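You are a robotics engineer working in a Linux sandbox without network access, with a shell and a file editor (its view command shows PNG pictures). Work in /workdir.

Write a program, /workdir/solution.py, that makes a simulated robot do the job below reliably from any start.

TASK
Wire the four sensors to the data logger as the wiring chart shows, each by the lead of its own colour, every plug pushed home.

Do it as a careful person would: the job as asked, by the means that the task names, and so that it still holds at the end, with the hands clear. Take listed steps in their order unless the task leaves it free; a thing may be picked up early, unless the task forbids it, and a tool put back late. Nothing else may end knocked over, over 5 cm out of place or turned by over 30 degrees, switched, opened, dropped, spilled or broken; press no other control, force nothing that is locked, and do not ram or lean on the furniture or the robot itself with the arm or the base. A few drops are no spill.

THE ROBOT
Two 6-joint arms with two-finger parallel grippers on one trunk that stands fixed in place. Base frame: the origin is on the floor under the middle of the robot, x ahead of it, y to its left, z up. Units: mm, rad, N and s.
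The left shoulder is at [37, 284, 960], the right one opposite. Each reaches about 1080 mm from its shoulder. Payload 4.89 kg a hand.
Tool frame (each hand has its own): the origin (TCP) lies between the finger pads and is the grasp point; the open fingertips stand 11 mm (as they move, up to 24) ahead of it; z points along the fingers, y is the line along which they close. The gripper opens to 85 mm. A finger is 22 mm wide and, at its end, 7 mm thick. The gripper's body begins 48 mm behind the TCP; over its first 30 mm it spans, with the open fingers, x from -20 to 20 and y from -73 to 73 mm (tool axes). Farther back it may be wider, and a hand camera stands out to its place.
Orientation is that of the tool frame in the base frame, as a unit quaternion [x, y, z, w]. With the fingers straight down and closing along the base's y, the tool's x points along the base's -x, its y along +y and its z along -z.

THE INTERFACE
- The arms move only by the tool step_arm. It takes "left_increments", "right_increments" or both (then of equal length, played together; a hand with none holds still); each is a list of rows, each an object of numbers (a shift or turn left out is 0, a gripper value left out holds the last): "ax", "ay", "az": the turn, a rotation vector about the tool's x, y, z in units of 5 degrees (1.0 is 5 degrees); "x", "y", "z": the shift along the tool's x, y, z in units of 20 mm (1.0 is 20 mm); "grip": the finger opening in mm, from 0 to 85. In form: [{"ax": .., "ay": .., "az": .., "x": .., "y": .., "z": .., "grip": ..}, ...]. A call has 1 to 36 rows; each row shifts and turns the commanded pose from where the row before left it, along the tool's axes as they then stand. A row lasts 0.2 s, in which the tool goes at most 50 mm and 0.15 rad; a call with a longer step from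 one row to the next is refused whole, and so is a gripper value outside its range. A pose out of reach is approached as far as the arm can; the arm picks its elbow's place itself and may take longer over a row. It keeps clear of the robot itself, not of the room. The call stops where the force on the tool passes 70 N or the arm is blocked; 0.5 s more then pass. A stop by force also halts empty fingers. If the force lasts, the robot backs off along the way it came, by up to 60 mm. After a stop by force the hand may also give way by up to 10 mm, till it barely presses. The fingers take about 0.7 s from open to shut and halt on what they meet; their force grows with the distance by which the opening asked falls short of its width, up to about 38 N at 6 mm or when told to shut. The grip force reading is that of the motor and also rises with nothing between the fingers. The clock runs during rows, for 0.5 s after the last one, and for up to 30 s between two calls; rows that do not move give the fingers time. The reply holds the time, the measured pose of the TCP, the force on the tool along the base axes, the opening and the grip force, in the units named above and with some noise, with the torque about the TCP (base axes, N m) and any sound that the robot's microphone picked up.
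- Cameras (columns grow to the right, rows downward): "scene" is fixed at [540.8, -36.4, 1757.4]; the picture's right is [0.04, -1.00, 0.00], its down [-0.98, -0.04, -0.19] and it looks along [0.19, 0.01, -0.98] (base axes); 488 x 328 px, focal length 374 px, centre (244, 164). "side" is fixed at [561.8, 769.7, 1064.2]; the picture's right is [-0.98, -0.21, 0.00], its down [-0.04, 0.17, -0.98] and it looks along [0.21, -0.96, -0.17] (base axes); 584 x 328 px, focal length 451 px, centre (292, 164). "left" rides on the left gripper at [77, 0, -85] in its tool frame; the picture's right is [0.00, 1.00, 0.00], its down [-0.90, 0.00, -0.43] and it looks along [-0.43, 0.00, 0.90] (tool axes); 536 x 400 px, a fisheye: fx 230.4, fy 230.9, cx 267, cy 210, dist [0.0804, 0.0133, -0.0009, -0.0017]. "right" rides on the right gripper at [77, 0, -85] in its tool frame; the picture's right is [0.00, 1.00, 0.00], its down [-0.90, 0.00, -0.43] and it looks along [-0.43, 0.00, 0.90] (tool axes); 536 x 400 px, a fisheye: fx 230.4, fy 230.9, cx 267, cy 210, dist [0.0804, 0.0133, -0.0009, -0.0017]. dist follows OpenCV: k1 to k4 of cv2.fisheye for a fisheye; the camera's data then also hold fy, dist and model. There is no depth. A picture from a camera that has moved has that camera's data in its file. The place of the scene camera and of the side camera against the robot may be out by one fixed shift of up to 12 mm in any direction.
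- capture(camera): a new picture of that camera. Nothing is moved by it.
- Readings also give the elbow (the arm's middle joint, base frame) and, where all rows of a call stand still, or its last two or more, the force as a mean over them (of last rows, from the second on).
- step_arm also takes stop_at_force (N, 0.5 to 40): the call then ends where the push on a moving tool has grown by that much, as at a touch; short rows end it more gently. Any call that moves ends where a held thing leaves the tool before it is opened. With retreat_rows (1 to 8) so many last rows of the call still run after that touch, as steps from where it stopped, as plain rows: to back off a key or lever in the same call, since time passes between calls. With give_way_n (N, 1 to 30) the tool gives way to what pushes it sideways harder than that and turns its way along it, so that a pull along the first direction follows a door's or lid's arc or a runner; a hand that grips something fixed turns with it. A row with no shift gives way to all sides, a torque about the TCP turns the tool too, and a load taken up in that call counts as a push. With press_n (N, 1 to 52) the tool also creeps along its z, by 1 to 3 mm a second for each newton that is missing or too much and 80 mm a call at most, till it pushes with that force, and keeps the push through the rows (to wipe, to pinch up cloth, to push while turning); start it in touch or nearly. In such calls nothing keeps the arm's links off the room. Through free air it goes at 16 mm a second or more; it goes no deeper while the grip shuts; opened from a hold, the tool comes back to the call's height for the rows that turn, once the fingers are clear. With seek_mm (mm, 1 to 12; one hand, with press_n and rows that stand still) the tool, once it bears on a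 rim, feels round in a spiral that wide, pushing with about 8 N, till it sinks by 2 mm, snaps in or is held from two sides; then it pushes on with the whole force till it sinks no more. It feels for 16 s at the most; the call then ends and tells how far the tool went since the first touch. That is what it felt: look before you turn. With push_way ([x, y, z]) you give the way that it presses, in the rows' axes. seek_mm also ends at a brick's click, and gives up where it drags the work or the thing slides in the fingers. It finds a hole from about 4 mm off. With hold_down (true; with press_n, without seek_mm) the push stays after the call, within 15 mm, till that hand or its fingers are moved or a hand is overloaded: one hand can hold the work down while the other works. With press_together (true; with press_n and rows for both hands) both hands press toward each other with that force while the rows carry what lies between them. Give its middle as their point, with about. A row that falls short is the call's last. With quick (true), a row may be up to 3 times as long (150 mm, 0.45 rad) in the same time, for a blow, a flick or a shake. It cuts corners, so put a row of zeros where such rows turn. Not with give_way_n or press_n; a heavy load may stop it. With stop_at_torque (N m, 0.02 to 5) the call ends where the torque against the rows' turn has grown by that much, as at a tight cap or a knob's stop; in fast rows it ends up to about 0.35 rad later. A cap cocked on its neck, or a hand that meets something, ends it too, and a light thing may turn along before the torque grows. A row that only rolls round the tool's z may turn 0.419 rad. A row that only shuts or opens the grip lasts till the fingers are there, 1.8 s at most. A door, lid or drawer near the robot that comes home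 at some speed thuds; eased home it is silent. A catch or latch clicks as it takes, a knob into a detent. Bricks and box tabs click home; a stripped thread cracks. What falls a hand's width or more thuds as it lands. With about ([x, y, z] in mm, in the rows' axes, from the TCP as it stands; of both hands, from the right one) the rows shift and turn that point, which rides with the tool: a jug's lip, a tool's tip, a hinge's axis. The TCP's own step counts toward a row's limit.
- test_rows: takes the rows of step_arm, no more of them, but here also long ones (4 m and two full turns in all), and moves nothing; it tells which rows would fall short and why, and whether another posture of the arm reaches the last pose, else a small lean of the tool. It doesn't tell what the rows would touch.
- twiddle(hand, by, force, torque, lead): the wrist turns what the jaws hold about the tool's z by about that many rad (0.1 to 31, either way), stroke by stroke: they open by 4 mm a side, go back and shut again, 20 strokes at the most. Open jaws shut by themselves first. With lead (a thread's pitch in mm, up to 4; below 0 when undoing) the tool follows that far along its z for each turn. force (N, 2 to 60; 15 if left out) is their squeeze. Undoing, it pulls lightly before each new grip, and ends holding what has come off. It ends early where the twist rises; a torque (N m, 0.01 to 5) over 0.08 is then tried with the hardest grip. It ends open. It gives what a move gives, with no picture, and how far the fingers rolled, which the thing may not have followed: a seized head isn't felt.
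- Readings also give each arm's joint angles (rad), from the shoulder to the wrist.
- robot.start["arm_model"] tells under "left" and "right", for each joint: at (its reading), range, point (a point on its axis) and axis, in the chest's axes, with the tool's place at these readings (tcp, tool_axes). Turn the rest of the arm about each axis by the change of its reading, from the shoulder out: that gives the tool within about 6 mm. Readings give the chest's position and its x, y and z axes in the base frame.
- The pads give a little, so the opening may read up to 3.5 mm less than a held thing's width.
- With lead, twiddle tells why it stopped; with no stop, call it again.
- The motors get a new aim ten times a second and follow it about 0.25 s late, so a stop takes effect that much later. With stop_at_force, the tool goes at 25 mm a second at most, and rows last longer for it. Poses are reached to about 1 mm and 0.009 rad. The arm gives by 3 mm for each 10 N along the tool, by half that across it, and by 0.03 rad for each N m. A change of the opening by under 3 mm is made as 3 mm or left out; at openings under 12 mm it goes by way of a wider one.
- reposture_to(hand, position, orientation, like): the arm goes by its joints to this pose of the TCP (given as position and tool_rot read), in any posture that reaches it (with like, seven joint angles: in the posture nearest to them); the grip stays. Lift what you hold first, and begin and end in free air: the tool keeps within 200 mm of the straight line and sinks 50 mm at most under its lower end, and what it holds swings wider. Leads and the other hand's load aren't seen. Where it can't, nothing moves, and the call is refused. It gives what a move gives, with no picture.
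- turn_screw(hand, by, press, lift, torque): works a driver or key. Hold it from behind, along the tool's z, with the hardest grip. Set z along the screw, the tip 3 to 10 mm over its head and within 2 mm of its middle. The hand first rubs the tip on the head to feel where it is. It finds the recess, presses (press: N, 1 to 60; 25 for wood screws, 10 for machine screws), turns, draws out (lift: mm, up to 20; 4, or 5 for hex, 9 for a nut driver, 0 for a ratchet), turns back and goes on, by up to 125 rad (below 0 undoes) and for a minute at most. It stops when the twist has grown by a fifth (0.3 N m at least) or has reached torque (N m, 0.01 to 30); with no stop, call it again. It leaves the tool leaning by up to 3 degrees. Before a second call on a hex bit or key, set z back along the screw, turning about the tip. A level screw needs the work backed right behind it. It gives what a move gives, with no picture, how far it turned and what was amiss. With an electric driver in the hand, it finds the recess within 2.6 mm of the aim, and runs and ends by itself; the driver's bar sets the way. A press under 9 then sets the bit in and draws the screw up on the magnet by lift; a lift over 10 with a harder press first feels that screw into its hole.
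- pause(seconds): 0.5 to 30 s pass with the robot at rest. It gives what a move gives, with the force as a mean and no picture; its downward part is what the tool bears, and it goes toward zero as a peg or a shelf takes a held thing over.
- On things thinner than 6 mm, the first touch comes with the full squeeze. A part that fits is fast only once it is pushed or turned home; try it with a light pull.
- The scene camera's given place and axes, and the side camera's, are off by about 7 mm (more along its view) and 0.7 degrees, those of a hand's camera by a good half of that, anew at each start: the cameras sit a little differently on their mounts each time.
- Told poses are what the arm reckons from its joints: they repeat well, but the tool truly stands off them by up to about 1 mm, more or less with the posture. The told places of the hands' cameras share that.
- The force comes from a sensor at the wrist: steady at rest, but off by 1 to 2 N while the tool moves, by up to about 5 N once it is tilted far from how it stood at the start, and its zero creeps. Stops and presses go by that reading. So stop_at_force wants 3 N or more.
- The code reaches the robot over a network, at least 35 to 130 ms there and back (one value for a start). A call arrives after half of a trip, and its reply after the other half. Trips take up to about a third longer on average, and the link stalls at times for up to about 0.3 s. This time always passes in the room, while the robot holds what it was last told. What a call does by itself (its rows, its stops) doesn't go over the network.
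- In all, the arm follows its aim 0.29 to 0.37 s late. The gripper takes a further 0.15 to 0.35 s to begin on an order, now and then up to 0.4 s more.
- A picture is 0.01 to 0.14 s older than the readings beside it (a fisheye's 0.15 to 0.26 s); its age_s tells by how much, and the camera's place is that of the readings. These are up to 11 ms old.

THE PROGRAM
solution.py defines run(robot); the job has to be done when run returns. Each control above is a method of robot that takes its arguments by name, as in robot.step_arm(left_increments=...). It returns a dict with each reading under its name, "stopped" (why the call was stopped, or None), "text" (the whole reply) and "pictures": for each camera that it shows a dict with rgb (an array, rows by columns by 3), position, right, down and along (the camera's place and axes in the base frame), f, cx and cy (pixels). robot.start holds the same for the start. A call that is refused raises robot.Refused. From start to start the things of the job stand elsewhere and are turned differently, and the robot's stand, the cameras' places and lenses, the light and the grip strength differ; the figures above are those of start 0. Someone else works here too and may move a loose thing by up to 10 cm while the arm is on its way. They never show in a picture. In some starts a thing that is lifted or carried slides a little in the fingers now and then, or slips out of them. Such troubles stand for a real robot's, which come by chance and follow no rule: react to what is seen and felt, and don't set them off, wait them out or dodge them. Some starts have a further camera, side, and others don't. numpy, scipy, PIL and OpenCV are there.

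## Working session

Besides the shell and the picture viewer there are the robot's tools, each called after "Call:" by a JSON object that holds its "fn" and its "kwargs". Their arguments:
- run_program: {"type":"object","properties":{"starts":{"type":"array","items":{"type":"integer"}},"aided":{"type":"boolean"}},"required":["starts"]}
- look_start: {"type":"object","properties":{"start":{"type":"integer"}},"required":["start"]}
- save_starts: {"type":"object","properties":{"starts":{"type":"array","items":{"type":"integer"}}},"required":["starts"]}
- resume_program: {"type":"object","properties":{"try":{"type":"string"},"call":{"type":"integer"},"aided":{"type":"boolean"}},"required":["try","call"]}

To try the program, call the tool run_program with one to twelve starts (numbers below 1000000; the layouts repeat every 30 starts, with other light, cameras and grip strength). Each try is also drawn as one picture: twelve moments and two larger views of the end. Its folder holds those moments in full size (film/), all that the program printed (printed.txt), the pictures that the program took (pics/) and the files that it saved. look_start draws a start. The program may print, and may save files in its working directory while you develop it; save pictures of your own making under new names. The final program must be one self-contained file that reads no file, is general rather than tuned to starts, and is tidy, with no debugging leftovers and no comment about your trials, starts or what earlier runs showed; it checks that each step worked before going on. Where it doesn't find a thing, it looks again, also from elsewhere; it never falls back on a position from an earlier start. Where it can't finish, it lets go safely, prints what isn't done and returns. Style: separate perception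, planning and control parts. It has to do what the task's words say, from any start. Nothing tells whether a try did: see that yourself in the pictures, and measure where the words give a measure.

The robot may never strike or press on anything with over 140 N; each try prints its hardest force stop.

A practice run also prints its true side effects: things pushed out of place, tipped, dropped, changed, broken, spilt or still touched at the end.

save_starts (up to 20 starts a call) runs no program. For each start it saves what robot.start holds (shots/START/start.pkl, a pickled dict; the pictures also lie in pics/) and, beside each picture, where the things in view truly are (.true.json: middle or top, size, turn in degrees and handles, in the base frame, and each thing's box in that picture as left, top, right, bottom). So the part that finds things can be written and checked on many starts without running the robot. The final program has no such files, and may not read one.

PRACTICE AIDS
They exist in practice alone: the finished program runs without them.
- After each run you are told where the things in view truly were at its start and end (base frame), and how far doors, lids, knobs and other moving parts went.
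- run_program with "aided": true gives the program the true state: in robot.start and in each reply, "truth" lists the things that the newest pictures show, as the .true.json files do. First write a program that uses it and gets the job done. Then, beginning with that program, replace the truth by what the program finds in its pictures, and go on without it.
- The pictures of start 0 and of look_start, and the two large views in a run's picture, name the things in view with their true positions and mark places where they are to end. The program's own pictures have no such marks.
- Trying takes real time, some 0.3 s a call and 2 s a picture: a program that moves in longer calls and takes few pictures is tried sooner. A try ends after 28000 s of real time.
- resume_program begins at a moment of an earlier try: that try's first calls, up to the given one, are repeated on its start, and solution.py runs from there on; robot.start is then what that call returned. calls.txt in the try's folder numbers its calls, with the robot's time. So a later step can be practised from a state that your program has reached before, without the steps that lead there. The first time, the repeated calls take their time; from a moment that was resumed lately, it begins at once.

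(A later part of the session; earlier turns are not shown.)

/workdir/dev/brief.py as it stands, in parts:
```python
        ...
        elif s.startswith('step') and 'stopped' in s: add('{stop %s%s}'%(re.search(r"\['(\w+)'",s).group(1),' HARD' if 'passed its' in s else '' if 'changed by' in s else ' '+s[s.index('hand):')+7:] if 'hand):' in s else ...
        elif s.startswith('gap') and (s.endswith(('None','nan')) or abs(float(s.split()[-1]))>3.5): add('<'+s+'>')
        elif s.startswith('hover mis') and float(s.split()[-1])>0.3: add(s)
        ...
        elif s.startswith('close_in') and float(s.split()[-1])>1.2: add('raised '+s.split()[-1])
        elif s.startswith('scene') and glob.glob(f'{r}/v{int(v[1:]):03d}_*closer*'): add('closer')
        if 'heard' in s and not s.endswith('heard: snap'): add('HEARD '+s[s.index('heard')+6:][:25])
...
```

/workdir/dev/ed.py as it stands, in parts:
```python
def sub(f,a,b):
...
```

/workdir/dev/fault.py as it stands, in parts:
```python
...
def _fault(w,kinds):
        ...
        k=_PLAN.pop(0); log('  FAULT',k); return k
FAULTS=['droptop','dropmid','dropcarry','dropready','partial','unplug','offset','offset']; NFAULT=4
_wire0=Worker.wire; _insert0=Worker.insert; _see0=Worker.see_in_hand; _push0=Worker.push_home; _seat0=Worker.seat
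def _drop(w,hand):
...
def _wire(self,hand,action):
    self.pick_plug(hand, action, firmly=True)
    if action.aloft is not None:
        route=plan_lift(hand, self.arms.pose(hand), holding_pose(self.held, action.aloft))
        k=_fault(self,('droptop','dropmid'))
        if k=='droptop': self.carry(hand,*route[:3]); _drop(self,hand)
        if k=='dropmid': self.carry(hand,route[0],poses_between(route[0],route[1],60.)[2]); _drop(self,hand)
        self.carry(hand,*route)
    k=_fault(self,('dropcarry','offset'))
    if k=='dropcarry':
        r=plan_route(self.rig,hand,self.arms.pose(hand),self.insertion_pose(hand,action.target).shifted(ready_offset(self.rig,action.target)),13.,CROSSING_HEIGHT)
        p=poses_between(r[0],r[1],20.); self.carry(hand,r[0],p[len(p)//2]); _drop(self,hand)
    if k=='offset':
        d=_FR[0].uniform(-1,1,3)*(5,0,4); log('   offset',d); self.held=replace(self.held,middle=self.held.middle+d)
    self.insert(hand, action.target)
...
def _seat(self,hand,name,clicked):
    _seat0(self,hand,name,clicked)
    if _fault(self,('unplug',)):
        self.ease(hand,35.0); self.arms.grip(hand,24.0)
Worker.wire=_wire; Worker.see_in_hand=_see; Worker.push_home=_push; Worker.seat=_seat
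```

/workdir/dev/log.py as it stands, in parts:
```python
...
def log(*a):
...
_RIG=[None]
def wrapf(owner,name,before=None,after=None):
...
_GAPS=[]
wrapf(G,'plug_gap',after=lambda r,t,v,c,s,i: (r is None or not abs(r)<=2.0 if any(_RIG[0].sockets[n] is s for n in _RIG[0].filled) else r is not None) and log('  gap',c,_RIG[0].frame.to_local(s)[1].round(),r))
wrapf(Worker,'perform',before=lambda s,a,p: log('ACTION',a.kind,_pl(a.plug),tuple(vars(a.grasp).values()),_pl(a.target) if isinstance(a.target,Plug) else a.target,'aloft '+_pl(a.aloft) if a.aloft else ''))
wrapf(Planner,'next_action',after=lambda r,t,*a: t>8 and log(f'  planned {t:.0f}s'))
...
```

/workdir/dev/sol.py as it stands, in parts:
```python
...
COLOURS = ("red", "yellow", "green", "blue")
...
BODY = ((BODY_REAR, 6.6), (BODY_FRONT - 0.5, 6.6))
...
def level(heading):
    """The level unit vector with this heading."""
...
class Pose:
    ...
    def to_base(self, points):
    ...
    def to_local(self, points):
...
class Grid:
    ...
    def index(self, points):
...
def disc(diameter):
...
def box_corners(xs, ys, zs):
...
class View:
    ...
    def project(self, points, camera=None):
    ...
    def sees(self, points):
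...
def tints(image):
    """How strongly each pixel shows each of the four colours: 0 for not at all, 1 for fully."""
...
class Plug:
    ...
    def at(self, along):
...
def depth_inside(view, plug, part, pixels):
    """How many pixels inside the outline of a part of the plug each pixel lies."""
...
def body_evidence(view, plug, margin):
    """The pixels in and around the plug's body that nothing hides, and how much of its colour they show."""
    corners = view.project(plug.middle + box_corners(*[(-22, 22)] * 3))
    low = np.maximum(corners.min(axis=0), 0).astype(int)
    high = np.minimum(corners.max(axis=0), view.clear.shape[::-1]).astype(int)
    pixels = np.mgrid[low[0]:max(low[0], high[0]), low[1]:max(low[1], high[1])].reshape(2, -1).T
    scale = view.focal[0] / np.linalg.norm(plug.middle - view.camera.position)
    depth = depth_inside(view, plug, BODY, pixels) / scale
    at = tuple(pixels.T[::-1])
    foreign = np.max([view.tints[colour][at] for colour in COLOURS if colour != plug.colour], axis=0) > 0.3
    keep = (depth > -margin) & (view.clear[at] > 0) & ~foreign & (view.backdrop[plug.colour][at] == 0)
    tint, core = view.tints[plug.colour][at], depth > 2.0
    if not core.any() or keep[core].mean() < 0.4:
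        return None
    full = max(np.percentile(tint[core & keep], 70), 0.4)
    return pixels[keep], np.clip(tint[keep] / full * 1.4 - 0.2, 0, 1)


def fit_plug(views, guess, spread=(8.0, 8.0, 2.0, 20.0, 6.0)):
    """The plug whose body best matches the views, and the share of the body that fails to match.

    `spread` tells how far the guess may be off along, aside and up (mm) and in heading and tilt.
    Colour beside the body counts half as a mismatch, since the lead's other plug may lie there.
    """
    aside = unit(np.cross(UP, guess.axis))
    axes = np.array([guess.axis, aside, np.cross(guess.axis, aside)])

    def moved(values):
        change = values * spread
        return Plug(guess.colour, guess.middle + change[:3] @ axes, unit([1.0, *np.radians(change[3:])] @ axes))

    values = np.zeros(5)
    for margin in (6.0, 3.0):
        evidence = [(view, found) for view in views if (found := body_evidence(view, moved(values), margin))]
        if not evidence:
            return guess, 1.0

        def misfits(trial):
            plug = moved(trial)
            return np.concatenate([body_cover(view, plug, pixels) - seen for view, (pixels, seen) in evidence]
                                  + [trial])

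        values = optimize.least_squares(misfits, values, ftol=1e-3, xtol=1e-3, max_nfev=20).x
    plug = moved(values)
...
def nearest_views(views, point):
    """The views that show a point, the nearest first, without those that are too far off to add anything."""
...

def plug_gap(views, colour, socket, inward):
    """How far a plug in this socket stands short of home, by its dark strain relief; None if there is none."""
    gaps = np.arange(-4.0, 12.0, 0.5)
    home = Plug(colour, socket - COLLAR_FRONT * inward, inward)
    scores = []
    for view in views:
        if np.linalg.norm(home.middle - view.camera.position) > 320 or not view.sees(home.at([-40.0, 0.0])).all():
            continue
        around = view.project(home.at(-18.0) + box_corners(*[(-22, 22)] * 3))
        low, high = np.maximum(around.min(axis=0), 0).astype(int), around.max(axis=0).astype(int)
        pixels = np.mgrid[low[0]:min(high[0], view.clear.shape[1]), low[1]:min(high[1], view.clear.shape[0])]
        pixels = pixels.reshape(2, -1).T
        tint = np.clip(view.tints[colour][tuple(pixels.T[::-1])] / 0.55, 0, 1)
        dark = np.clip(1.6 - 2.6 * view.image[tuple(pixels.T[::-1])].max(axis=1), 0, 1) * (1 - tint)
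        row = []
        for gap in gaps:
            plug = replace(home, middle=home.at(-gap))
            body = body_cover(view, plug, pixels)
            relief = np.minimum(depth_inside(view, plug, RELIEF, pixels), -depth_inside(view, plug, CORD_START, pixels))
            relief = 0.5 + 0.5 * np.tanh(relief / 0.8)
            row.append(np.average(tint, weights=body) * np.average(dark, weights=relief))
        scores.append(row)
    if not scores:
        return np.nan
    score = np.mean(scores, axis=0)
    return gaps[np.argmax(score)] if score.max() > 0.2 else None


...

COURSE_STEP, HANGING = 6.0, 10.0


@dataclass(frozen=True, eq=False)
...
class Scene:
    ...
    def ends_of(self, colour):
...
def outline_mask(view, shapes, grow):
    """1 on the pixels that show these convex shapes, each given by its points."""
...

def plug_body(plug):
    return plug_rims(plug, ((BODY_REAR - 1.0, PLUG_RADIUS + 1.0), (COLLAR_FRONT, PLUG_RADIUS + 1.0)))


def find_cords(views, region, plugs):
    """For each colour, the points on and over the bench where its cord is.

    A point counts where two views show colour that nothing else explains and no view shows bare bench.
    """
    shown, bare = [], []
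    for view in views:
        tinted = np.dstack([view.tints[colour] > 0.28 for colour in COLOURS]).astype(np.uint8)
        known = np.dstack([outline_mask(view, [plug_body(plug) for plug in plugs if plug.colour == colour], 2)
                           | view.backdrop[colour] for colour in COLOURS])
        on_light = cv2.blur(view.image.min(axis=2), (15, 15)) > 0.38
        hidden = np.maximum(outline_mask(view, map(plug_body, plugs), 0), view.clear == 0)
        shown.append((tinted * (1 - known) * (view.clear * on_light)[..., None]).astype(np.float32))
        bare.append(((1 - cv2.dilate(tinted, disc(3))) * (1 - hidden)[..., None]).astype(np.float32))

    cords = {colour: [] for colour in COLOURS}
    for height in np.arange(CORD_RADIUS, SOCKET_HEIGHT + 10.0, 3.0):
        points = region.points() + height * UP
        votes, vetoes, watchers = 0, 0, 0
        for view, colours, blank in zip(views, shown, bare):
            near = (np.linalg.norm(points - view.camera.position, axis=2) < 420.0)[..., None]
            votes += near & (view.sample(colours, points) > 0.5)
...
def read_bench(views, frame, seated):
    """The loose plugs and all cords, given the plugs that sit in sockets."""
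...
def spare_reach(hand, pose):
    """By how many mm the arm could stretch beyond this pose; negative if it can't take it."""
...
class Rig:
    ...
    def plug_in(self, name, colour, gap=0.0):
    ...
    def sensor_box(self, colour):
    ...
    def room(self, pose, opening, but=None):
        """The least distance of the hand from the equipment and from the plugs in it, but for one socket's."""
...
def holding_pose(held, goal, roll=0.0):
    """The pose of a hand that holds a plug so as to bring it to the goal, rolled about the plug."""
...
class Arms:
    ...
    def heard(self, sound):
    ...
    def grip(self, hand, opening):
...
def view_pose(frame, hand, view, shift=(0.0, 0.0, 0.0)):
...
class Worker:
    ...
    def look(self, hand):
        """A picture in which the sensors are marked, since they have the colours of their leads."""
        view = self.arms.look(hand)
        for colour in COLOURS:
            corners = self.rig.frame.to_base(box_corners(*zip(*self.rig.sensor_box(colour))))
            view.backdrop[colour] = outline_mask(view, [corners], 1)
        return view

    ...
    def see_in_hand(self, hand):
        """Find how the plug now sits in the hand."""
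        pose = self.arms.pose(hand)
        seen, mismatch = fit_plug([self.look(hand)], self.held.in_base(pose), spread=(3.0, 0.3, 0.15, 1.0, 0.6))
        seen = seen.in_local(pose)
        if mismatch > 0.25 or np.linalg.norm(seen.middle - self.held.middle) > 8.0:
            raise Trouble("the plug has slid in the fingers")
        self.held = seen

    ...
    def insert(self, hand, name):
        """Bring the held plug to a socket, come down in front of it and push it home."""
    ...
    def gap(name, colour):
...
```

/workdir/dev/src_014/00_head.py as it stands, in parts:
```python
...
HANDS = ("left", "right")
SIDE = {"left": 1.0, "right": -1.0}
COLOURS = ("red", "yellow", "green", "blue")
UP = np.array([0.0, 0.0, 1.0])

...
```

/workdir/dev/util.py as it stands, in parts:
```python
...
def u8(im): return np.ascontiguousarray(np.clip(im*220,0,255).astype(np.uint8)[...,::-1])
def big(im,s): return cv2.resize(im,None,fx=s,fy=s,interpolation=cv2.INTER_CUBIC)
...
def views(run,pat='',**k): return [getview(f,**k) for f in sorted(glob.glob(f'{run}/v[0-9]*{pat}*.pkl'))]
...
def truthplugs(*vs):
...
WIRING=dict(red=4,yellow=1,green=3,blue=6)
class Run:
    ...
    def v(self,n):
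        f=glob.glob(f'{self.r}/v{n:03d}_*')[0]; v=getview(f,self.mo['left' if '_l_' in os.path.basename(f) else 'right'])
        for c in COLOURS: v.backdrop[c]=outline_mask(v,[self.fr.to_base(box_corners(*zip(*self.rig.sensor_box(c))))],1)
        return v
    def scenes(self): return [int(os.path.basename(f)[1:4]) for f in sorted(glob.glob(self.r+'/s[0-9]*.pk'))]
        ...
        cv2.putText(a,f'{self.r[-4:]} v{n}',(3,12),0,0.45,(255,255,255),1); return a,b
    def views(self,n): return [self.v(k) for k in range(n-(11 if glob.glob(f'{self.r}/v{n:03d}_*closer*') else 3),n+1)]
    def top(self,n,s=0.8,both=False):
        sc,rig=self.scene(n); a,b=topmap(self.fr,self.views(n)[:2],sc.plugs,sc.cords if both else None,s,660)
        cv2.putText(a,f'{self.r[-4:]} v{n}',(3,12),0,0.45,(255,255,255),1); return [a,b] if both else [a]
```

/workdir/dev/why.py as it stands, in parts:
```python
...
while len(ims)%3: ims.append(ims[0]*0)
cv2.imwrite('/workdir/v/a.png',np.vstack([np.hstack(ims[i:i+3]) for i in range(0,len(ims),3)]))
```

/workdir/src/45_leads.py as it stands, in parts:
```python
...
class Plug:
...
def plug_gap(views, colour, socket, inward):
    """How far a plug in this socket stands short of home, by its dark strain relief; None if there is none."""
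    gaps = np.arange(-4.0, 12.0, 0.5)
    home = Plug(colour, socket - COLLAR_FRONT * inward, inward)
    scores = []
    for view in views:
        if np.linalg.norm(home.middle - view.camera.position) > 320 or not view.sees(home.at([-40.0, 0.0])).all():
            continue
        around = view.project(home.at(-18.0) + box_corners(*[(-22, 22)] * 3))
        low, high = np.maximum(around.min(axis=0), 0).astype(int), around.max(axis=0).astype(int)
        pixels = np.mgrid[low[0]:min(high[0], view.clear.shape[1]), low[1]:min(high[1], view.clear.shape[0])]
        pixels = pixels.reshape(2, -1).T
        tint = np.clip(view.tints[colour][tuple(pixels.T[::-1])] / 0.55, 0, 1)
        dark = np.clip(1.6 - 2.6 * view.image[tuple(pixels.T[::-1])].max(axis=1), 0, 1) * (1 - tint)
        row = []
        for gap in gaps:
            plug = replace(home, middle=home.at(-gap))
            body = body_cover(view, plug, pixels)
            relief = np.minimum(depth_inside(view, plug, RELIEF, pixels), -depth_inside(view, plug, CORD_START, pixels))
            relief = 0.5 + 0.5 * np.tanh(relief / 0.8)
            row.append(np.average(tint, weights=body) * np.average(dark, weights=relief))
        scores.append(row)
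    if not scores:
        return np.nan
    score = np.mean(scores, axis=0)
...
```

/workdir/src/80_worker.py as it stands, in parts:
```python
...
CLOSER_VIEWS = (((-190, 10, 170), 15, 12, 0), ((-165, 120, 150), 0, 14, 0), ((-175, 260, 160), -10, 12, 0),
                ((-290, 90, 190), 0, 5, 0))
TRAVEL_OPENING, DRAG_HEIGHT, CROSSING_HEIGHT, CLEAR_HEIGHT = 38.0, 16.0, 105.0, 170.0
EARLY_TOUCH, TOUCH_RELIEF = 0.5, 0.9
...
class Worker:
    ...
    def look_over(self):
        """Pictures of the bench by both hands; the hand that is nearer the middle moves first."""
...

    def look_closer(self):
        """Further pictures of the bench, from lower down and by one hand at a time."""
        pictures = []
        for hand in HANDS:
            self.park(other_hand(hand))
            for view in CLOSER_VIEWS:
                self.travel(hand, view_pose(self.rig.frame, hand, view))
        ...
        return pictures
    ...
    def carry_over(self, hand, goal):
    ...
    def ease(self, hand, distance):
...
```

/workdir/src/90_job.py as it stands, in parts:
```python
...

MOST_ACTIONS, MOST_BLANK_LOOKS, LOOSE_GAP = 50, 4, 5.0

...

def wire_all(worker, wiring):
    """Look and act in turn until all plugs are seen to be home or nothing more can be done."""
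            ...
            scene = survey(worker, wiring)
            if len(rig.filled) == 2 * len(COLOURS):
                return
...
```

```bash
cd /workdir; python3 dev/brief.py -a '015_start186' | cut -c1-200
```

```text
== 015_start186 29 actions 3044.6 s
  v20 wire y[-79 50] h-70 (L,20,0,0,27) 1 aloft y[-106 220]
  v27 wire y[-166 247] h59 (L,20,0,0,27) yellow
  v34 wire r[-153 -71] h113 (L,20,0,0,27) 4 aloft r[-106 158]
  v41 wire r[-162 184] h55 (L,20,0,0,27) red
  v48 wire g[-81 -71] h113 (R,15,0,0,27) 3 aloft g[-91 -118]
  v55 wire g[-159 -135] h-49 (R,20,0,0,27) green
  v62 move b[-148 59] h-122 (L,20,0,180,27,9) b[-150 0] h-90 
  v67 wire b[-149 0] h-108 (R,20,0,0,27) 6 aloft b[-91 -220] FAULT droptop HEARD  thud !! injected drop
  v72 wire b[-122 -246 9] h93 t-10 (R,15,0,0,20) 6 aloft b[-91 -220] raised 1.6 FAULT dropcarry HEARD  thud !! injected drop
  v77 wire b[-149 -238] h-41 (R,20,0,0,27) blue aloft b[-61 -249] FAULT offset offset [-4.6 0. 1.7] FAULT unplug HEARD  pop <gap blue -174.0 None> closer
  v92 wire b[-45 -162] h22 (L,25,0,-12,25) 6 <gap green -268.0 None> <gap blue -174.0 None> <gap green -268.0 None> <gap green -268.0 None> <gap green -268.0 None> closer
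  v107 haul g[-135 -129 2] h-84 (L,10,0,0,24,0) g[-170 -29 2] h-84  {stop carry_over} {stop put_away} !! a move was stopped (stopped in row 6 (left hand): the force on <gap blue -174.0 None> closer
  v120 haul g[-139 -93 2] h83 (R,10,0,180,24,0) g[-170 6 2] h83  {stop carry_over} !! a move was stopped (stopped in row 6 (right hand): the force o <gap blue -174.0 None> closer
  v133 haul g[-138 -113 2] h103 (R,10,0,0,24,0) g[-170 -13 2] h103  {stop carry_over} !! a move was stopped (stopped in row 5 (right hand): the force o <gap blue -174.0 None> closer
  v146 haul g[-138 -77 2] h-110 (R,10,0,180,24,0) g[-170 22 2] h-110  {stop carry_over} !! a move was stopped (stopped in row 6 (right hand): the force o <gap blue -174.0 None> closer
  v159 haul g[-139 -109 2] h105 (R,10,0,180,24,0) g[-170 -9 2] h105  {stop carry_over} {stop put_away} !! a move was stopped (stopped in row 6 (right hand): the force o <gap blue -174.0 None> closer
  v172 haul g[-142 -93 2] h-86 (L,10,0,0,24,0) g[-170 6 2] h-86  {stop carry_over} !! a move was stopped (stopped in row 6 (left hand): the force on <gap blue -174.0 None> closer
  v185 haul g[-139 -78 2] h-112 (L,10,0,180,24,0) g[-170 21 2] h-112  {stop carry_over} {stop put_away} !! a move was stopped (stopped in row 6 (left hand): the force on <gap blue -174.0 None> closer
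  v198 haul g[-143 -94 2] h-85 (L,10,0,0,17,0) g[-130 6 2] h-85  {stop carry_over} !! a move was stopped (stopped in row 6 (left hand): the force on <gap blue -174.0 None> closer
  v211 haul g[-139 -111 2] h-81 (L,10,0,0,24,0) g[-170 -11 2] h-81  {stop carry_over} !! a move was stopped (stopped in row 5 (left hand): the force on <gap blue -174.0 None> closer
  v224 haul g[-141 -92 2] h90 (R,10,0,0,24,0) g[-170 8 2] h90  {stop carry_over} !! a move was stopped (stopped in row 6 (right hand): the force o <gap blue -174.0 None> closer
  v237 haul g[-140 -113 2] h106 (L,10,0,180,17,0) g[-170 -13 2] h106  {stop carry_over} !! a move was stopped (stopped in row 5 (left hand): the force on <gap blue -174.0 None> closer
  v250 haul g[-141 -112 2] h104 (L,10,0,180,24,0) g[-170 -12 2] h104  {stop carry_over} !! a move was stopped (stopped in row 5 (left hand): the force on <gap blue -174.0 None> closer
  v263 haul g[-142 -97 2] h88 (L,10,0,180,24,0) g[-170 2 2] h88  {stop carry_over} !! a move was stopped (stopped in row 6 (left hand): the force on <gap blue -174.0 None> closer
  v276 haul g[-141 -96 2] h83 (R,10,0,180,17,0) g[-170 3 2] h83  {stop carry_over} !! a move was stopped (stopped in row 6 (right hand): the force o <gap blue -174.0 None> closer
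  v289 haul g[-141 -83 2] h78 (R,10,0,0,17,0) g[-170 17 2] h78  {stop carry_over} !! a move was stopped (stopped in row 6 (right hand): the force o <gap blue -174.0 None> closer
  v302 haul g[-144 -95 2] h89 (L,10,0,180,17,0) g[-170 4 2] h89  {stop carry_over} HEARD  pop / stopped in row 6 ( !! a move was stopped (stopped in row 6 (left hand): the force on <gap blue -174.0 No
  v315 haul g[-155 -78 2] h92 (L,10,0,0,24,0) g[-170 21 2] h92  <gap blue -174.0 None> <gap blue -174.0 -4.0> closer
  v328 wire g[-83 -162] h-2 (R,20,0,12,25) green <gap blue -174.0 None> <gap blue -174.0 -4.0> closer
```

```bash
cd /workdir; cat > dev/sock.py <<'E'
from util import *
rows=[]
for a in sys.argv[1:]:
    r,n,name=a.split(':'); n=int(n); R=Run(r); k=int(name) if name.isdigit() else name
    c=k if k in COLOURS else [x for x in WIRING if WIRING[x]==k][0]
    p=R.rig.plug_in(k,c); ims=[]
    for v in R.views(n):
        if np.linalg.norm(p.middle-v.camera.position)>320 or not v.sees(p.at([-40.,0.])).all(): continue
        im=big(u8(v.image),3); cc=(v.project(p.at(-10))*3).astype(int); h=110
        im=cv2.copyMakeBorder(im,h,h,h,h,0); im=im[cc[1]:cc[1]+2*h,cc[0]:cc[0]+2*h].copy()
        cv2.putText(im,f'{v.name[:6]} {plug_gap([v],c,R.so[k],R.rig.inward)}',(3,12),0,0.45,(255,0,255),1); ims.append(im)
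    rows.append(np.hstack((ims+[ims[0]*0]*7)[:7]))
cv2.imwrite('/workdir/v/a.png',np.vstack(rows))
E
python3 dev/sock.py 015_start186:107:green 015_start186:107:blue 015_start190:47:blue 015_start203:49:green
```

```text
(no output)
```

View /workdir/v/a.png

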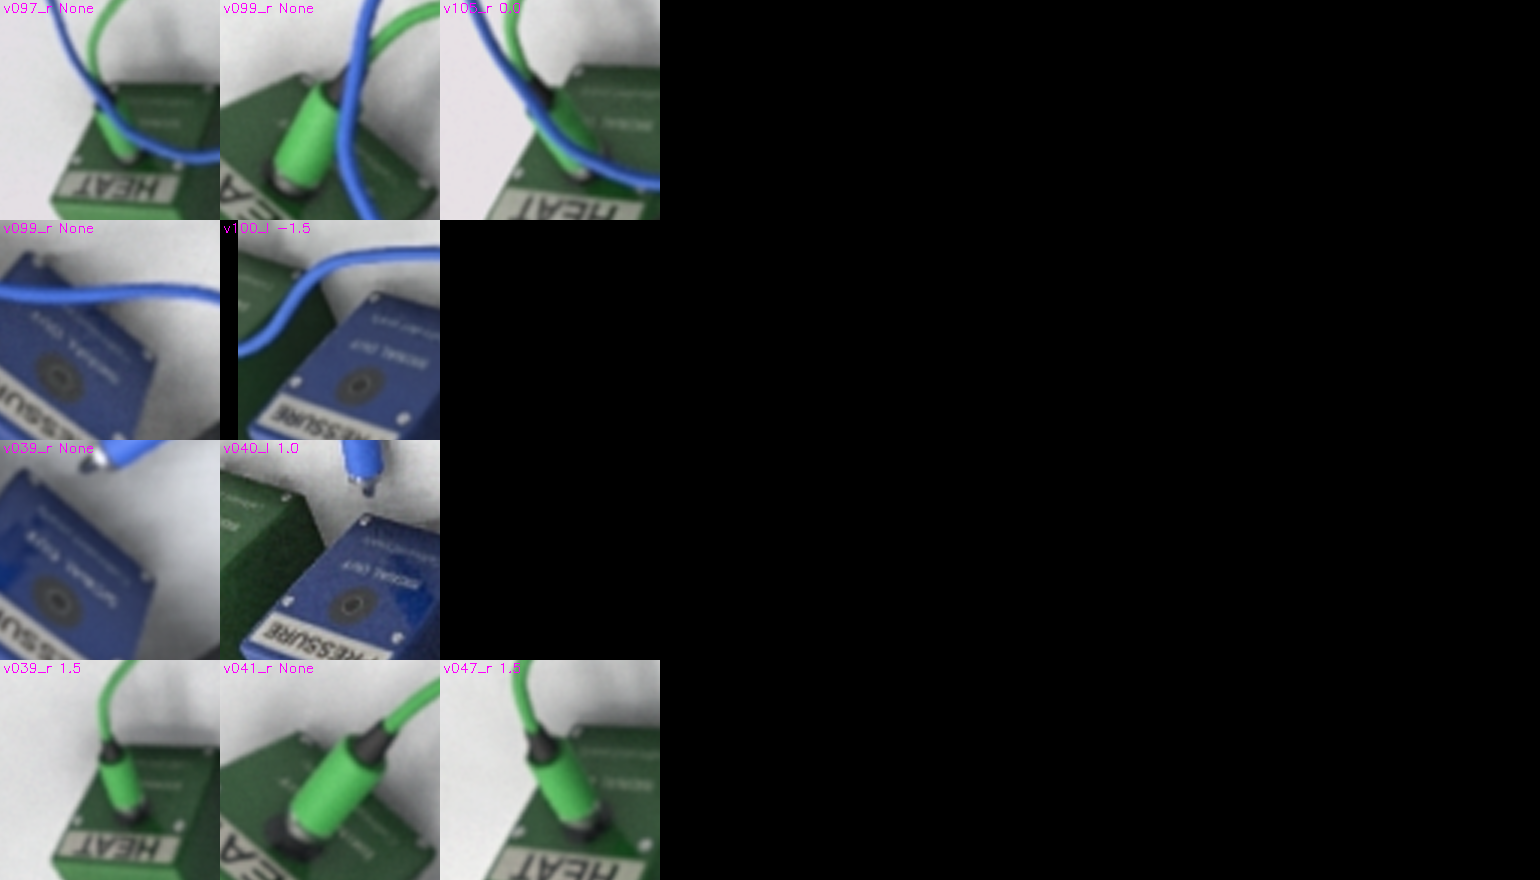

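```bash
cd /workdir; cat > dev/bright.py <<'E'
from util import *
res={c:[] for c in COLOURS}
for r in sorted(glob.glob('/workdir/runs/01[2-5]_*')):
    R=Run(r); sc=R.scenes(); first=R.views(sc[0])[:4]; last=R.views(sc[-1])[:4]
    for c in COLOURS:
        p=R.rig.plug_in(c,c); row=[]
        for vs in (first,last):
            vals=[]
            for v in vs:
                if np.linalg.norm(p.middle-v.camera.position)>320 or not v.sees(p.at([-14.,10.])).all(): continue
                cc=v.project(p.middle).astype(int); px=np.mgrid[cc[0]-25:cc[0]+25,cc[1]-25:cc[1]+25].reshape(2,-1).T
                px=px[(px[:,0]<536)&(px[:,1]<400)&(px.min(axis=1)>=0)]
                m=depth_inside(v,p,BODY,px)>1.5; at=tuple(px[m].T[::-1])
                b=v.image[at].max(axis=1); t=v.tints[c][at]
                if (t>0.3).sum()>10: vals.append(np.median(b[t>0.3]))
            row.append(vals)
        res[c].append(row)
for c in COLOURS:
    f=np.concatenate([x[0] for x in res[c]]); p=np.concatenate([x[1] for x in res[c]])
    print(c,'views/start',len(f)/len(res[c]),'face',np.percentile(f,[0,50,90,100]),'plug',np.percentile(p,[0,5,10,50,100]))
E
python3 dev/bright.py; grep -c "capture heard" runs/01[1-5]*/log.txt | grep -v ":0"; grep -h "heard" runs/01[1-5]*/log.txt | sed 's/.*heard/heard/' | cut -c1-30 | sort | uniq -c
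```

```text
red views/start 2.0 face [0.44 0.47 0.5  0.53] plug [0.89 0.91 0.93 1.   1.1 ]
yellow views/start 1.0 face [0.46 0.54 0.57 0.59] plug [1.   1.   1.02 1.14 1.25]
green views/start 2.0 face [0.36 0.39 0.41 0.42] plug [0.63 0.64 0.66 0.74 0.84]
blue views/start 1.0 face [0.37 0.42 0.45 0.46] plug [0.43 0.71 0.99 1.01 1.05]
      4 heard: pop
      1 heard: pop / stopped in row 6 
    295 heard: snap
     10 heard: thud
```

```bash
cd /workdir; python3 - <<'E'
import sys; sys.path.insert(0,'dev')
from ed import sub
s=open('src/45_leads.py').read()
s=s[:s.index('def plug_gap')]+'''def plug_gap(views, home):
    """How far a plug stands short of its place in a socket: infinite if it isn't there, NaN if no view tells."""
    seen, mismatch = fit_plug(nearest_views(views, home.middle)[:3], home, spread=(4.0, 0.3, 0.15, 3.0, 3.0))
    if np.isnan(mismatch):
        return np.nan
    return (home.middle - seen.middle) @ home.axis if mismatch < 0.4 else np.inf
'''
open('src/45_leads.py','w').write(s)
sub('45_leads.py','''            return guess, 1.0''','''            return guess, np.nan''')
sub('45_leads.py','''and the share of the body that fails to match.
''','''and the share of it that fails to match (NaN if it is hidden).
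''')
sub('45_leads.py',''' & ~foreign & (view.backdrop[plug.colour][at] == 0)''',''' & ~foreign''')
sub('80_worker.py','if mismatch > 0.25 or','if not mismatch < 0.25 or')
sub('47_cords.py','''        known = np.dstack([outline_mask(view, [plug_body(plug) for plug in plugs if plug.colour == colour], 2)
                           | view.backdrop[colour] for colour in COLOURS])
''','''        sensors = np.dstack([view.backdrop[colour] for colour in COLOURS])
        known = sensors | np.dstack([outline_mask(view, [plug_body(plug) for plug in plugs if plug.colour == colour], 2)
                                     for colour in COLOURS])
''')
sub('47_cords.py','cv2.dilate(tinted, disc(3))','cv2.dilate(tinted | sensors, disc(3))')
sub('47_cords.py','''def plug_body(plug):''','''def mark_sensor(view, colour, corners):
    """Note where a sensor shows, and take the colour off its shaded faces so that its plug stands out."""
    view.backdrop[colour] = outline_mask(view, [corners], 1)
    view.tints[colour][(view.backdrop[colour] > 0) & (view.image.max(axis=2) < DIMMEST_PLUG[colour])] = 0.0


def plug_body(plug):''')
sub('47_cords.py','''COURSE_STEP, HANGING = 6.0, 10.0
''','''COURSE_STEP, HANGING = 6.0, 10.0
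DIMMEST_PLUG = {"red": 0.68, "yellow": 0.76, "green": 0.52, "blue": 0.66}
''')
sub('80_worker.py','''            corners = self.rig.frame.to_base(box_corners(*zip(*self.rig.sensor_box(colour))))
            view.backdrop[colour] = outline_mask(view, [corners], 1)
''','''            mark_sensor(view, colour, self.rig.frame.to_base(box_corners(*zip(*self.rig.sensor_box(colour)))))
''')
s=open('dev/util.py').read()
s=s.replace("v.backdrop[c]=outline_mask(v,[self.fr.to_base(box_corners(*zip(*self.rig.sensor_box(c))))],1)","mark_sensor(v,c,self.fr.to_base(box_corners(*zip(*self.rig.sensor_box(c)))))")
open('dev/util.py','w').write(s)
E
python3 build.py
cat > dev/evalgap.py <<'E'
from util import *
import sol
from multiprocessing import Pool
cv2.setNumThreads(1)
def one(a):
    r,n=a; R=Run(r); vs=R.views(n); out=[]
    tr=truthplugs(*vs); vs=vs[:4] if '-4' in sys.argv else vs
    for c in COLOURS:
        for k in (WIRING[c],c):
            home=R.rig.plug_in(k,c)
            p,m=fit_plug(nearest_views(vs,home.middle)[:3],home,spread=(4.0,0.3,0.15,3.0,3.0))
            t=[x for cc,x,_ in tr if cc==c and np.linalg.norm(x-home.middle)<12]
            out.append((r[-12:],n,k,m,(home.middle-p.middle)@home.axis,(round(home.middle[0]/50+.3)*50-15-t[0][0]) if t else None))
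    return out
jobs=[(r,n) for name in sys.argv[1:] if name[0]!='-' for r in sorted(glob.glob(f'/workdir/runs/*{name}')) for n in Run(r).scenes()[:13][::(1 if '015' in r else 3)]]
with Pool(2) as P: res=sum(P.map(one,jobs,4),[])
pickle.dump(res,open('/tmp/gap.pk','wb'))
for grp,name in ((lambda k:k in COLOURS,'sensor'),(lambda k:k not in COLOURS,'channel')):
    F=np.array([(x[3],x[4]-x[5]) for x in res if grp(x[2]) and x[5] is not None]); E=np.array([x[3] for x in res if grp(x[2]) and x[5] is None])
    print(name,'filled',len(F),'nan',np.isnan(F[:,0]).sum(),'mis',np.nanpercentile(F[:,0],[50,90,99,100]),'gap err',np.percentile(F[:,1],[0,1,10,50,90,99,100]),'empty',len(E),'nan',np.isnan(E).sum(),np.nanpercentile(E,[0,1,5,50]))
for x in res:
    if (x[5] is not None and (x[3]>0.3 or abs(x[4]-x[5])>3 or x[5]>1.5)) or (x[5] is None and x[3]<0.6): print(*x[:3],'%.2f %.1f'%x[3:5],x[5])
E
time OMP_NUM_THREADS=1 OPENBLAS_NUM_THREADS=1 python3 dev/evalgap.py -4 '013_*' '014_*' '015_*' | head -70
```

```text
sensor filled 220 nan 0 mis [0.13 0.19 0.26 0.38] gap err [-2.35 -2.16 -1.85 -0.78  0.24  0.8   0.89] empty 328 nan 0 [0.92 0.94 0.97 1.  ]
channel filled 259 nan 0 mis [0.09 0.13 0.17 0.21] gap err [-1.5  -1.34 -0.81 -0.28  0.2   0.74  0.82] empty 289 nan 0 [0.84 0.9  0.98 1.  ]
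015_start183 88 red 0.10 4.7 5.0
015_start186 92 green 0.38 -0.3 0.0
015_start194 35 3 0.07 4.5 5.0
015_start203 49 green 0.18 5.0 7.0
real	1m21.785s
user	2m38.787s
sys	0m1.264s
```

```bash
cd /workdir; python3 - <<'E'
import sys; sys.path.insert(0,'dev')
from ed import sub
sub('45_leads.py','if mismatch < 0.4 else np.inf','if mismatch < 0.6 else np.inf')
s=open('src/90_job.py').read()
a=s.index('MOST_ACTIONS, MOST'); b=s.index('def wire_all')
s=s[:a]+'''MOST_ACTIONS, MOST_BLANK_LOOKS, LOOSE_GAP = 50, 4, 2.5


def account(rig, wiring, views):
    """The scene in these views, and those of the filled sockets whose plugs are still home."""
    colours = {name: colour for colour in COLOURS for name in (wiring[colour], colour)}
    gaps = {name: plug_gap(views, rig.plug_in(name, colour)) for name, colour in colours.items()}
    home = {name: colour for name, colour in rig.filled.items() if not gaps[name] > LOOSE_GAP}
    unseated = {name: rig.plug_in(name, colours[name], gap) for name, gap in gaps.items()
                if name not in home and np.isfinite(gap)}
    standing = [rig.plug_in(name, colour) for name, colour in home.items()] + list(unseated.values())
    return replace(read_bench(views, rig.frame, standing), unseated=unseated), home


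def survey(worker, wiring):
    """Look over the bench and update which sockets are filled.

    The sockets get a close look if one has changed and when all are filled; the bench does if a plug is missing.
    """
    rig = worker.rig
    views = worker.look_over()
    scene, home = account(rig, wiring, views)
    standing = list(home.values()) + [plug.colour for plug in scene.unseated.values()]
    further = ()
    if home != rig.filled or scene.unseated or len(home) == PLUGS:
        further += SOCKET_CHECKS
    if any(len(scene.ends_of(colour)) + standing.count(colour) != 2 for colour in COLOURS):
        further += CLOSER_VIEWS
    if further:
        scene, home = account(rig, wiring, views + worker.look_closer(further))
    rig.filled = home
    return scene


'''+s[b:]
s=s.replace('len(rig.filled) == 2 * len(COLOURS)','len(rig.filled) == PLUGS')
open('src/90_job.py','w').write(s)
sub('00_head.py','''UP = np.array''','''PLUGS = 2 * len(COLOURS)
UP = np.array''')
sub('80_worker.py','''    def look_closer(self):
        """Further pictures of the bench, from lower down and by one hand at a time."""''','''    def look_closer(self, views):
        """Further pictures, by one hand at a time."""''')
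sub('80_worker.py','''            for view in CLOSER_VIEWS:''','''            for view in views:''')
sub('80_worker.py','''TRAVEL_OPENING, DRAG''','''SOCKET_CHECKS = (((-115, 40, 205), 0, 35, 0), ((-115, 221, 205), 0, 35, 0))
TRAVEL_OPENING, DRAG''')
s=open('dev/log.py').read()
a=s.index("wrapf(G,'plug_gap'"); b=s.index("wrapf(Worker,'perform'")
s=s[:a]+"""def _gap(r,t,v,h):
    f=any(np.linalg.norm(_RIG[0].plug_in(n,c).middle-h.middle)<1 for n,c in _RIG[0].filled.items())
    if (f and (not r<=1.8 or len(v)>4)) or (not f and r!=np.inf): log('  gap' if not (f and r<=1.8) else '  okgap',h.colour,_RIG[0].frame.to_local(h.middle)[1].round(),round(r,1))
wrapf(G,'plug_gap',after=_gap)
"""+s[b:]
open('dev/log.py','w').write(s)
s=open('dev/brief.py').read()
s=s.replace("s.startswith('gap') and (s.endswith(('None','nan')) or abs(float(s.split()[-1]))>3.5)","s.startswith('gap')").replace("glob.glob(f'{r}/v{int(v[1:]):03d}_*closer*')","glob.glob(f'{r}/v{int(v[1:])-4:03d}_*closer*')")
open('dev/brief.py','w').write(s)
s=open('dev/util.py').read()
s=s.replace("    def views(self,n): return [self.v(k) for k in range(n-(11 if glob.glob(f'{self.r}/v{n:03d}_*closer*') else 3),n+1)]","""    def views(self,n):
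        k=n
        while glob.glob(f'{self.r}/v{k:03d}_*closer*'): k-=1
        return [self.v(k) for k in range(k-3,n+1)]""")
open('dev/util.py','w').write(s)
s=open('dev/fault.py').read()
s=s.replace("FAULTS=['droptop','dropmid','dropcarry','dropready','partial','unplug','offset','offset']; NFAULT=4","FAULTS=['dropedge','dropedge','dropbox','dropready','partial','unplug','unplug','loosen']; NFAULT=4")
s=s.replace("    k=_fault(self,('dropcarry','offset'))\n","""    k=_fault(self,('dropcarry','offset','dropbox')+(('dropedge',) if action.aloft is None else ()))
    if k in('dropedge','dropbox'):
        y=self.rig.frame.to_local([self.rig.sockets[n] for n,c in self.rig.filled.items() if c==action.plug.colour] or [action.plug.middle])[0,1]
        side=SIDE[hand]; spot=Plug(action.plug.colour,self.rig.frame.to_base([-300,y+side*90,40] if k=='dropedge' else [12,np.clip(y,-80,80),135]),level(side*(80 if k=='dropedge' else 0)))
        self.carry_over(hand,holding_pose(self.held,spot)); _drop(self,hand)
""")
s=s.replace("""    if _fault(self,('unplug',)):
        self.ease(hand,35.0); self.arms.grip(hand,24.0)""","""    k=_fault(self,('unplug','loosen'))
    if k=='unplug': self.ease(hand,35.0); self.arms.grip(hand,24.0)
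    if k=='loosen':
        self.ease(hand,2.0)
        for _ in range(8):
            if not self.arms.heard('pop'): self.ease(hand,1.2)""")
open('dev/fault.py','w').write(s)
E
python3 build.py dev/log.py dev/fault.py; python3 - <<'E'
import sys; sys.path.insert(0,'/workdir/dev')
from util import *
for r in ('014_start177','014_start176','013_start164'):
    R=Run(r); R.rig.filled={k:c for c in COLOURS for k in (c,WIRING[c])}
    print(r,[(round(spare_reach(h,p:=view_pose(R.fr,h,v))),round(R.rig.room(p,38))) for h in HANDS for v in SOCKET_CHECKS])
E
```

```text
014_start177 [(59, 30), (141, -5), (129, 30), (182, -5)]
014_start176 [(71, 30), (167, -5), (195, 30), (239, -5)]
013_start164 [(131, 30), (183, -5), (60, 30), (143, -5)]
```

```bash
cd /workdir; ls; wc -l src/*; cat build.py; cat dev/fault.py
```

```text
build.py
dev
mont.py
pics
runs
shots
solution.py
src
start0
v
   38 src/00_head.py
  125 src/10_geometry.py
   80 src/20_view.py
  176 src/30_equipment.py
   68 src/40_chart.py
  183 src/45_leads.py
  177 src/47_cords.py
  103 src/50_space.py
   99 src/60_actions.py
  347 src/65_planner.py
   81 src/70_arms.py
   95 src/75_inspect.py
  267 src/80_worker.py
   87 src/90_job.py
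 1926 total
import glob,sys
src=''.join(open(f).read() for f in sorted(glob.glob('/workdir/src/*.py')))
open('/workdir/dev/sol.py','w').write(src)
if len(sys.argv)>1:
    extra=''.join(open(f).read() for f in sys.argv[1:] if f!='-')
    open('/workdir/solution.py','w').write(src+extra)

# ---- fault injection for testing the recovery steps (not part of the final program)
_FR=[None]; _PLAN=[]
def _fault(w,kinds):
    if _FR[0] is None:
        _FR[0]=np.random.default_rng(int(abs(w.arms.robot.start['left_position'][0])*1000)%100000)
        _PLAN.extend(_FR[0].permutation(FAULTS)[:NFAULT].tolist()); log('FAULTS',_PLAN)
    if _PLAN and _PLAN[0] in kinds and _FR[0].random()<0.75:
        k=_PLAN.pop(0); log('  FAULT',k); return k
FAULTS=['dropedge','dropedge','dropbox','dropready','partial','unplug','unplug','loosen']; NFAULT=4
_wire0=Worker.wire; _insert0=Worker.insert; _see0=Worker.see_in_hand; _push0=Worker.push_home; _seat0=Worker.seat
def _drop(w,hand):
    w.arms.grip(hand,24.0); w.arms.grip(hand,0.0); w.held=None; raise Trouble('injected drop')
def _wire(self,hand,action):
    self.pick_plug(hand, action, firmly=True)
    if action.aloft is not None:
        route=plan_lift(hand, self.arms.pose(hand), holding_pose(self.held, action.aloft))
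        k=_fault(self,('droptop','dropmid'))
        if k=='droptop': self.carry(hand,*route[:3]); _drop(self,hand)
        if k=='dropmid': self.carry(hand,route[0],poses_between(route[0],route[1],60.)[2]); _drop(self,hand)
        self.carry(hand,*route)
    k=_fault(self,('dropcarry','offset','dropbox')+(('dropedge',) if action.aloft is None else ()))
    if k in('dropedge','dropbox'):
        y=self.rig.frame.to_local([self.rig.sockets[n] for n,c in self.rig.filled.items() if c==action.plug.colour] or [action.plug.middle])[0,1]
        side=SIDE[hand]; spot=Plug(action.plug.colour,self.rig.frame.to_base([-300,y+side*90,40] if k=='dropedge' else [12,np.clip(y,-80,80),135]),level(side*(80 if k=='dropedge' else 0)))
        self.carry_over(hand,holding_pose(self.held,spot)); _drop(self,hand)
    if k=='dropcarry':
        r=plan_route(self.rig,hand,self.arms.pose(hand),self.insertion_pose(hand,action.target).shifted(ready_offset(self.rig,action.target)),13.,CROSSING_HEIGHT)
        p=poses_between(r[0],r[1],20.); self.carry(hand,r[0],p[len(p)//2]); _drop(self,hand)
    if k=='offset':
        d=_FR[0].uniform(-1,1,3)*(5,0,4); log('   offset',d); self.held=replace(self.held,middle=self.held.middle+d)
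    self.insert(hand, action.target)
def _see(self,hand):
    _see0(self,hand)
    if _fault(self,('dropready',)): _drop(self,hand)
def _push(self,hand):
    if not self.arms.heard('snap') and _fault(self,('partial',)):
        self.ease(hand,1.5); self.held=None; raise Trouble('injected partial')
    return _push0(self,hand)
def _seat(self,hand,name,clicked):
    _seat0(self,hand,name,clicked)
    k=_fault(self,('unplug','loosen'))
    if k=='unplug': self.ease(hand,35.0); self.arms.grip(hand,24.0)
    if k=='loosen':
        self.ease(hand,2.0)
        for _ in range(8):
            if not self.arms.heard('pop'): self.ease(hand,1.2)
Worker.wire=_wire; Worker.see_in_hand=_see; Worker.push_home=_push; Worker.seat=_seat
```

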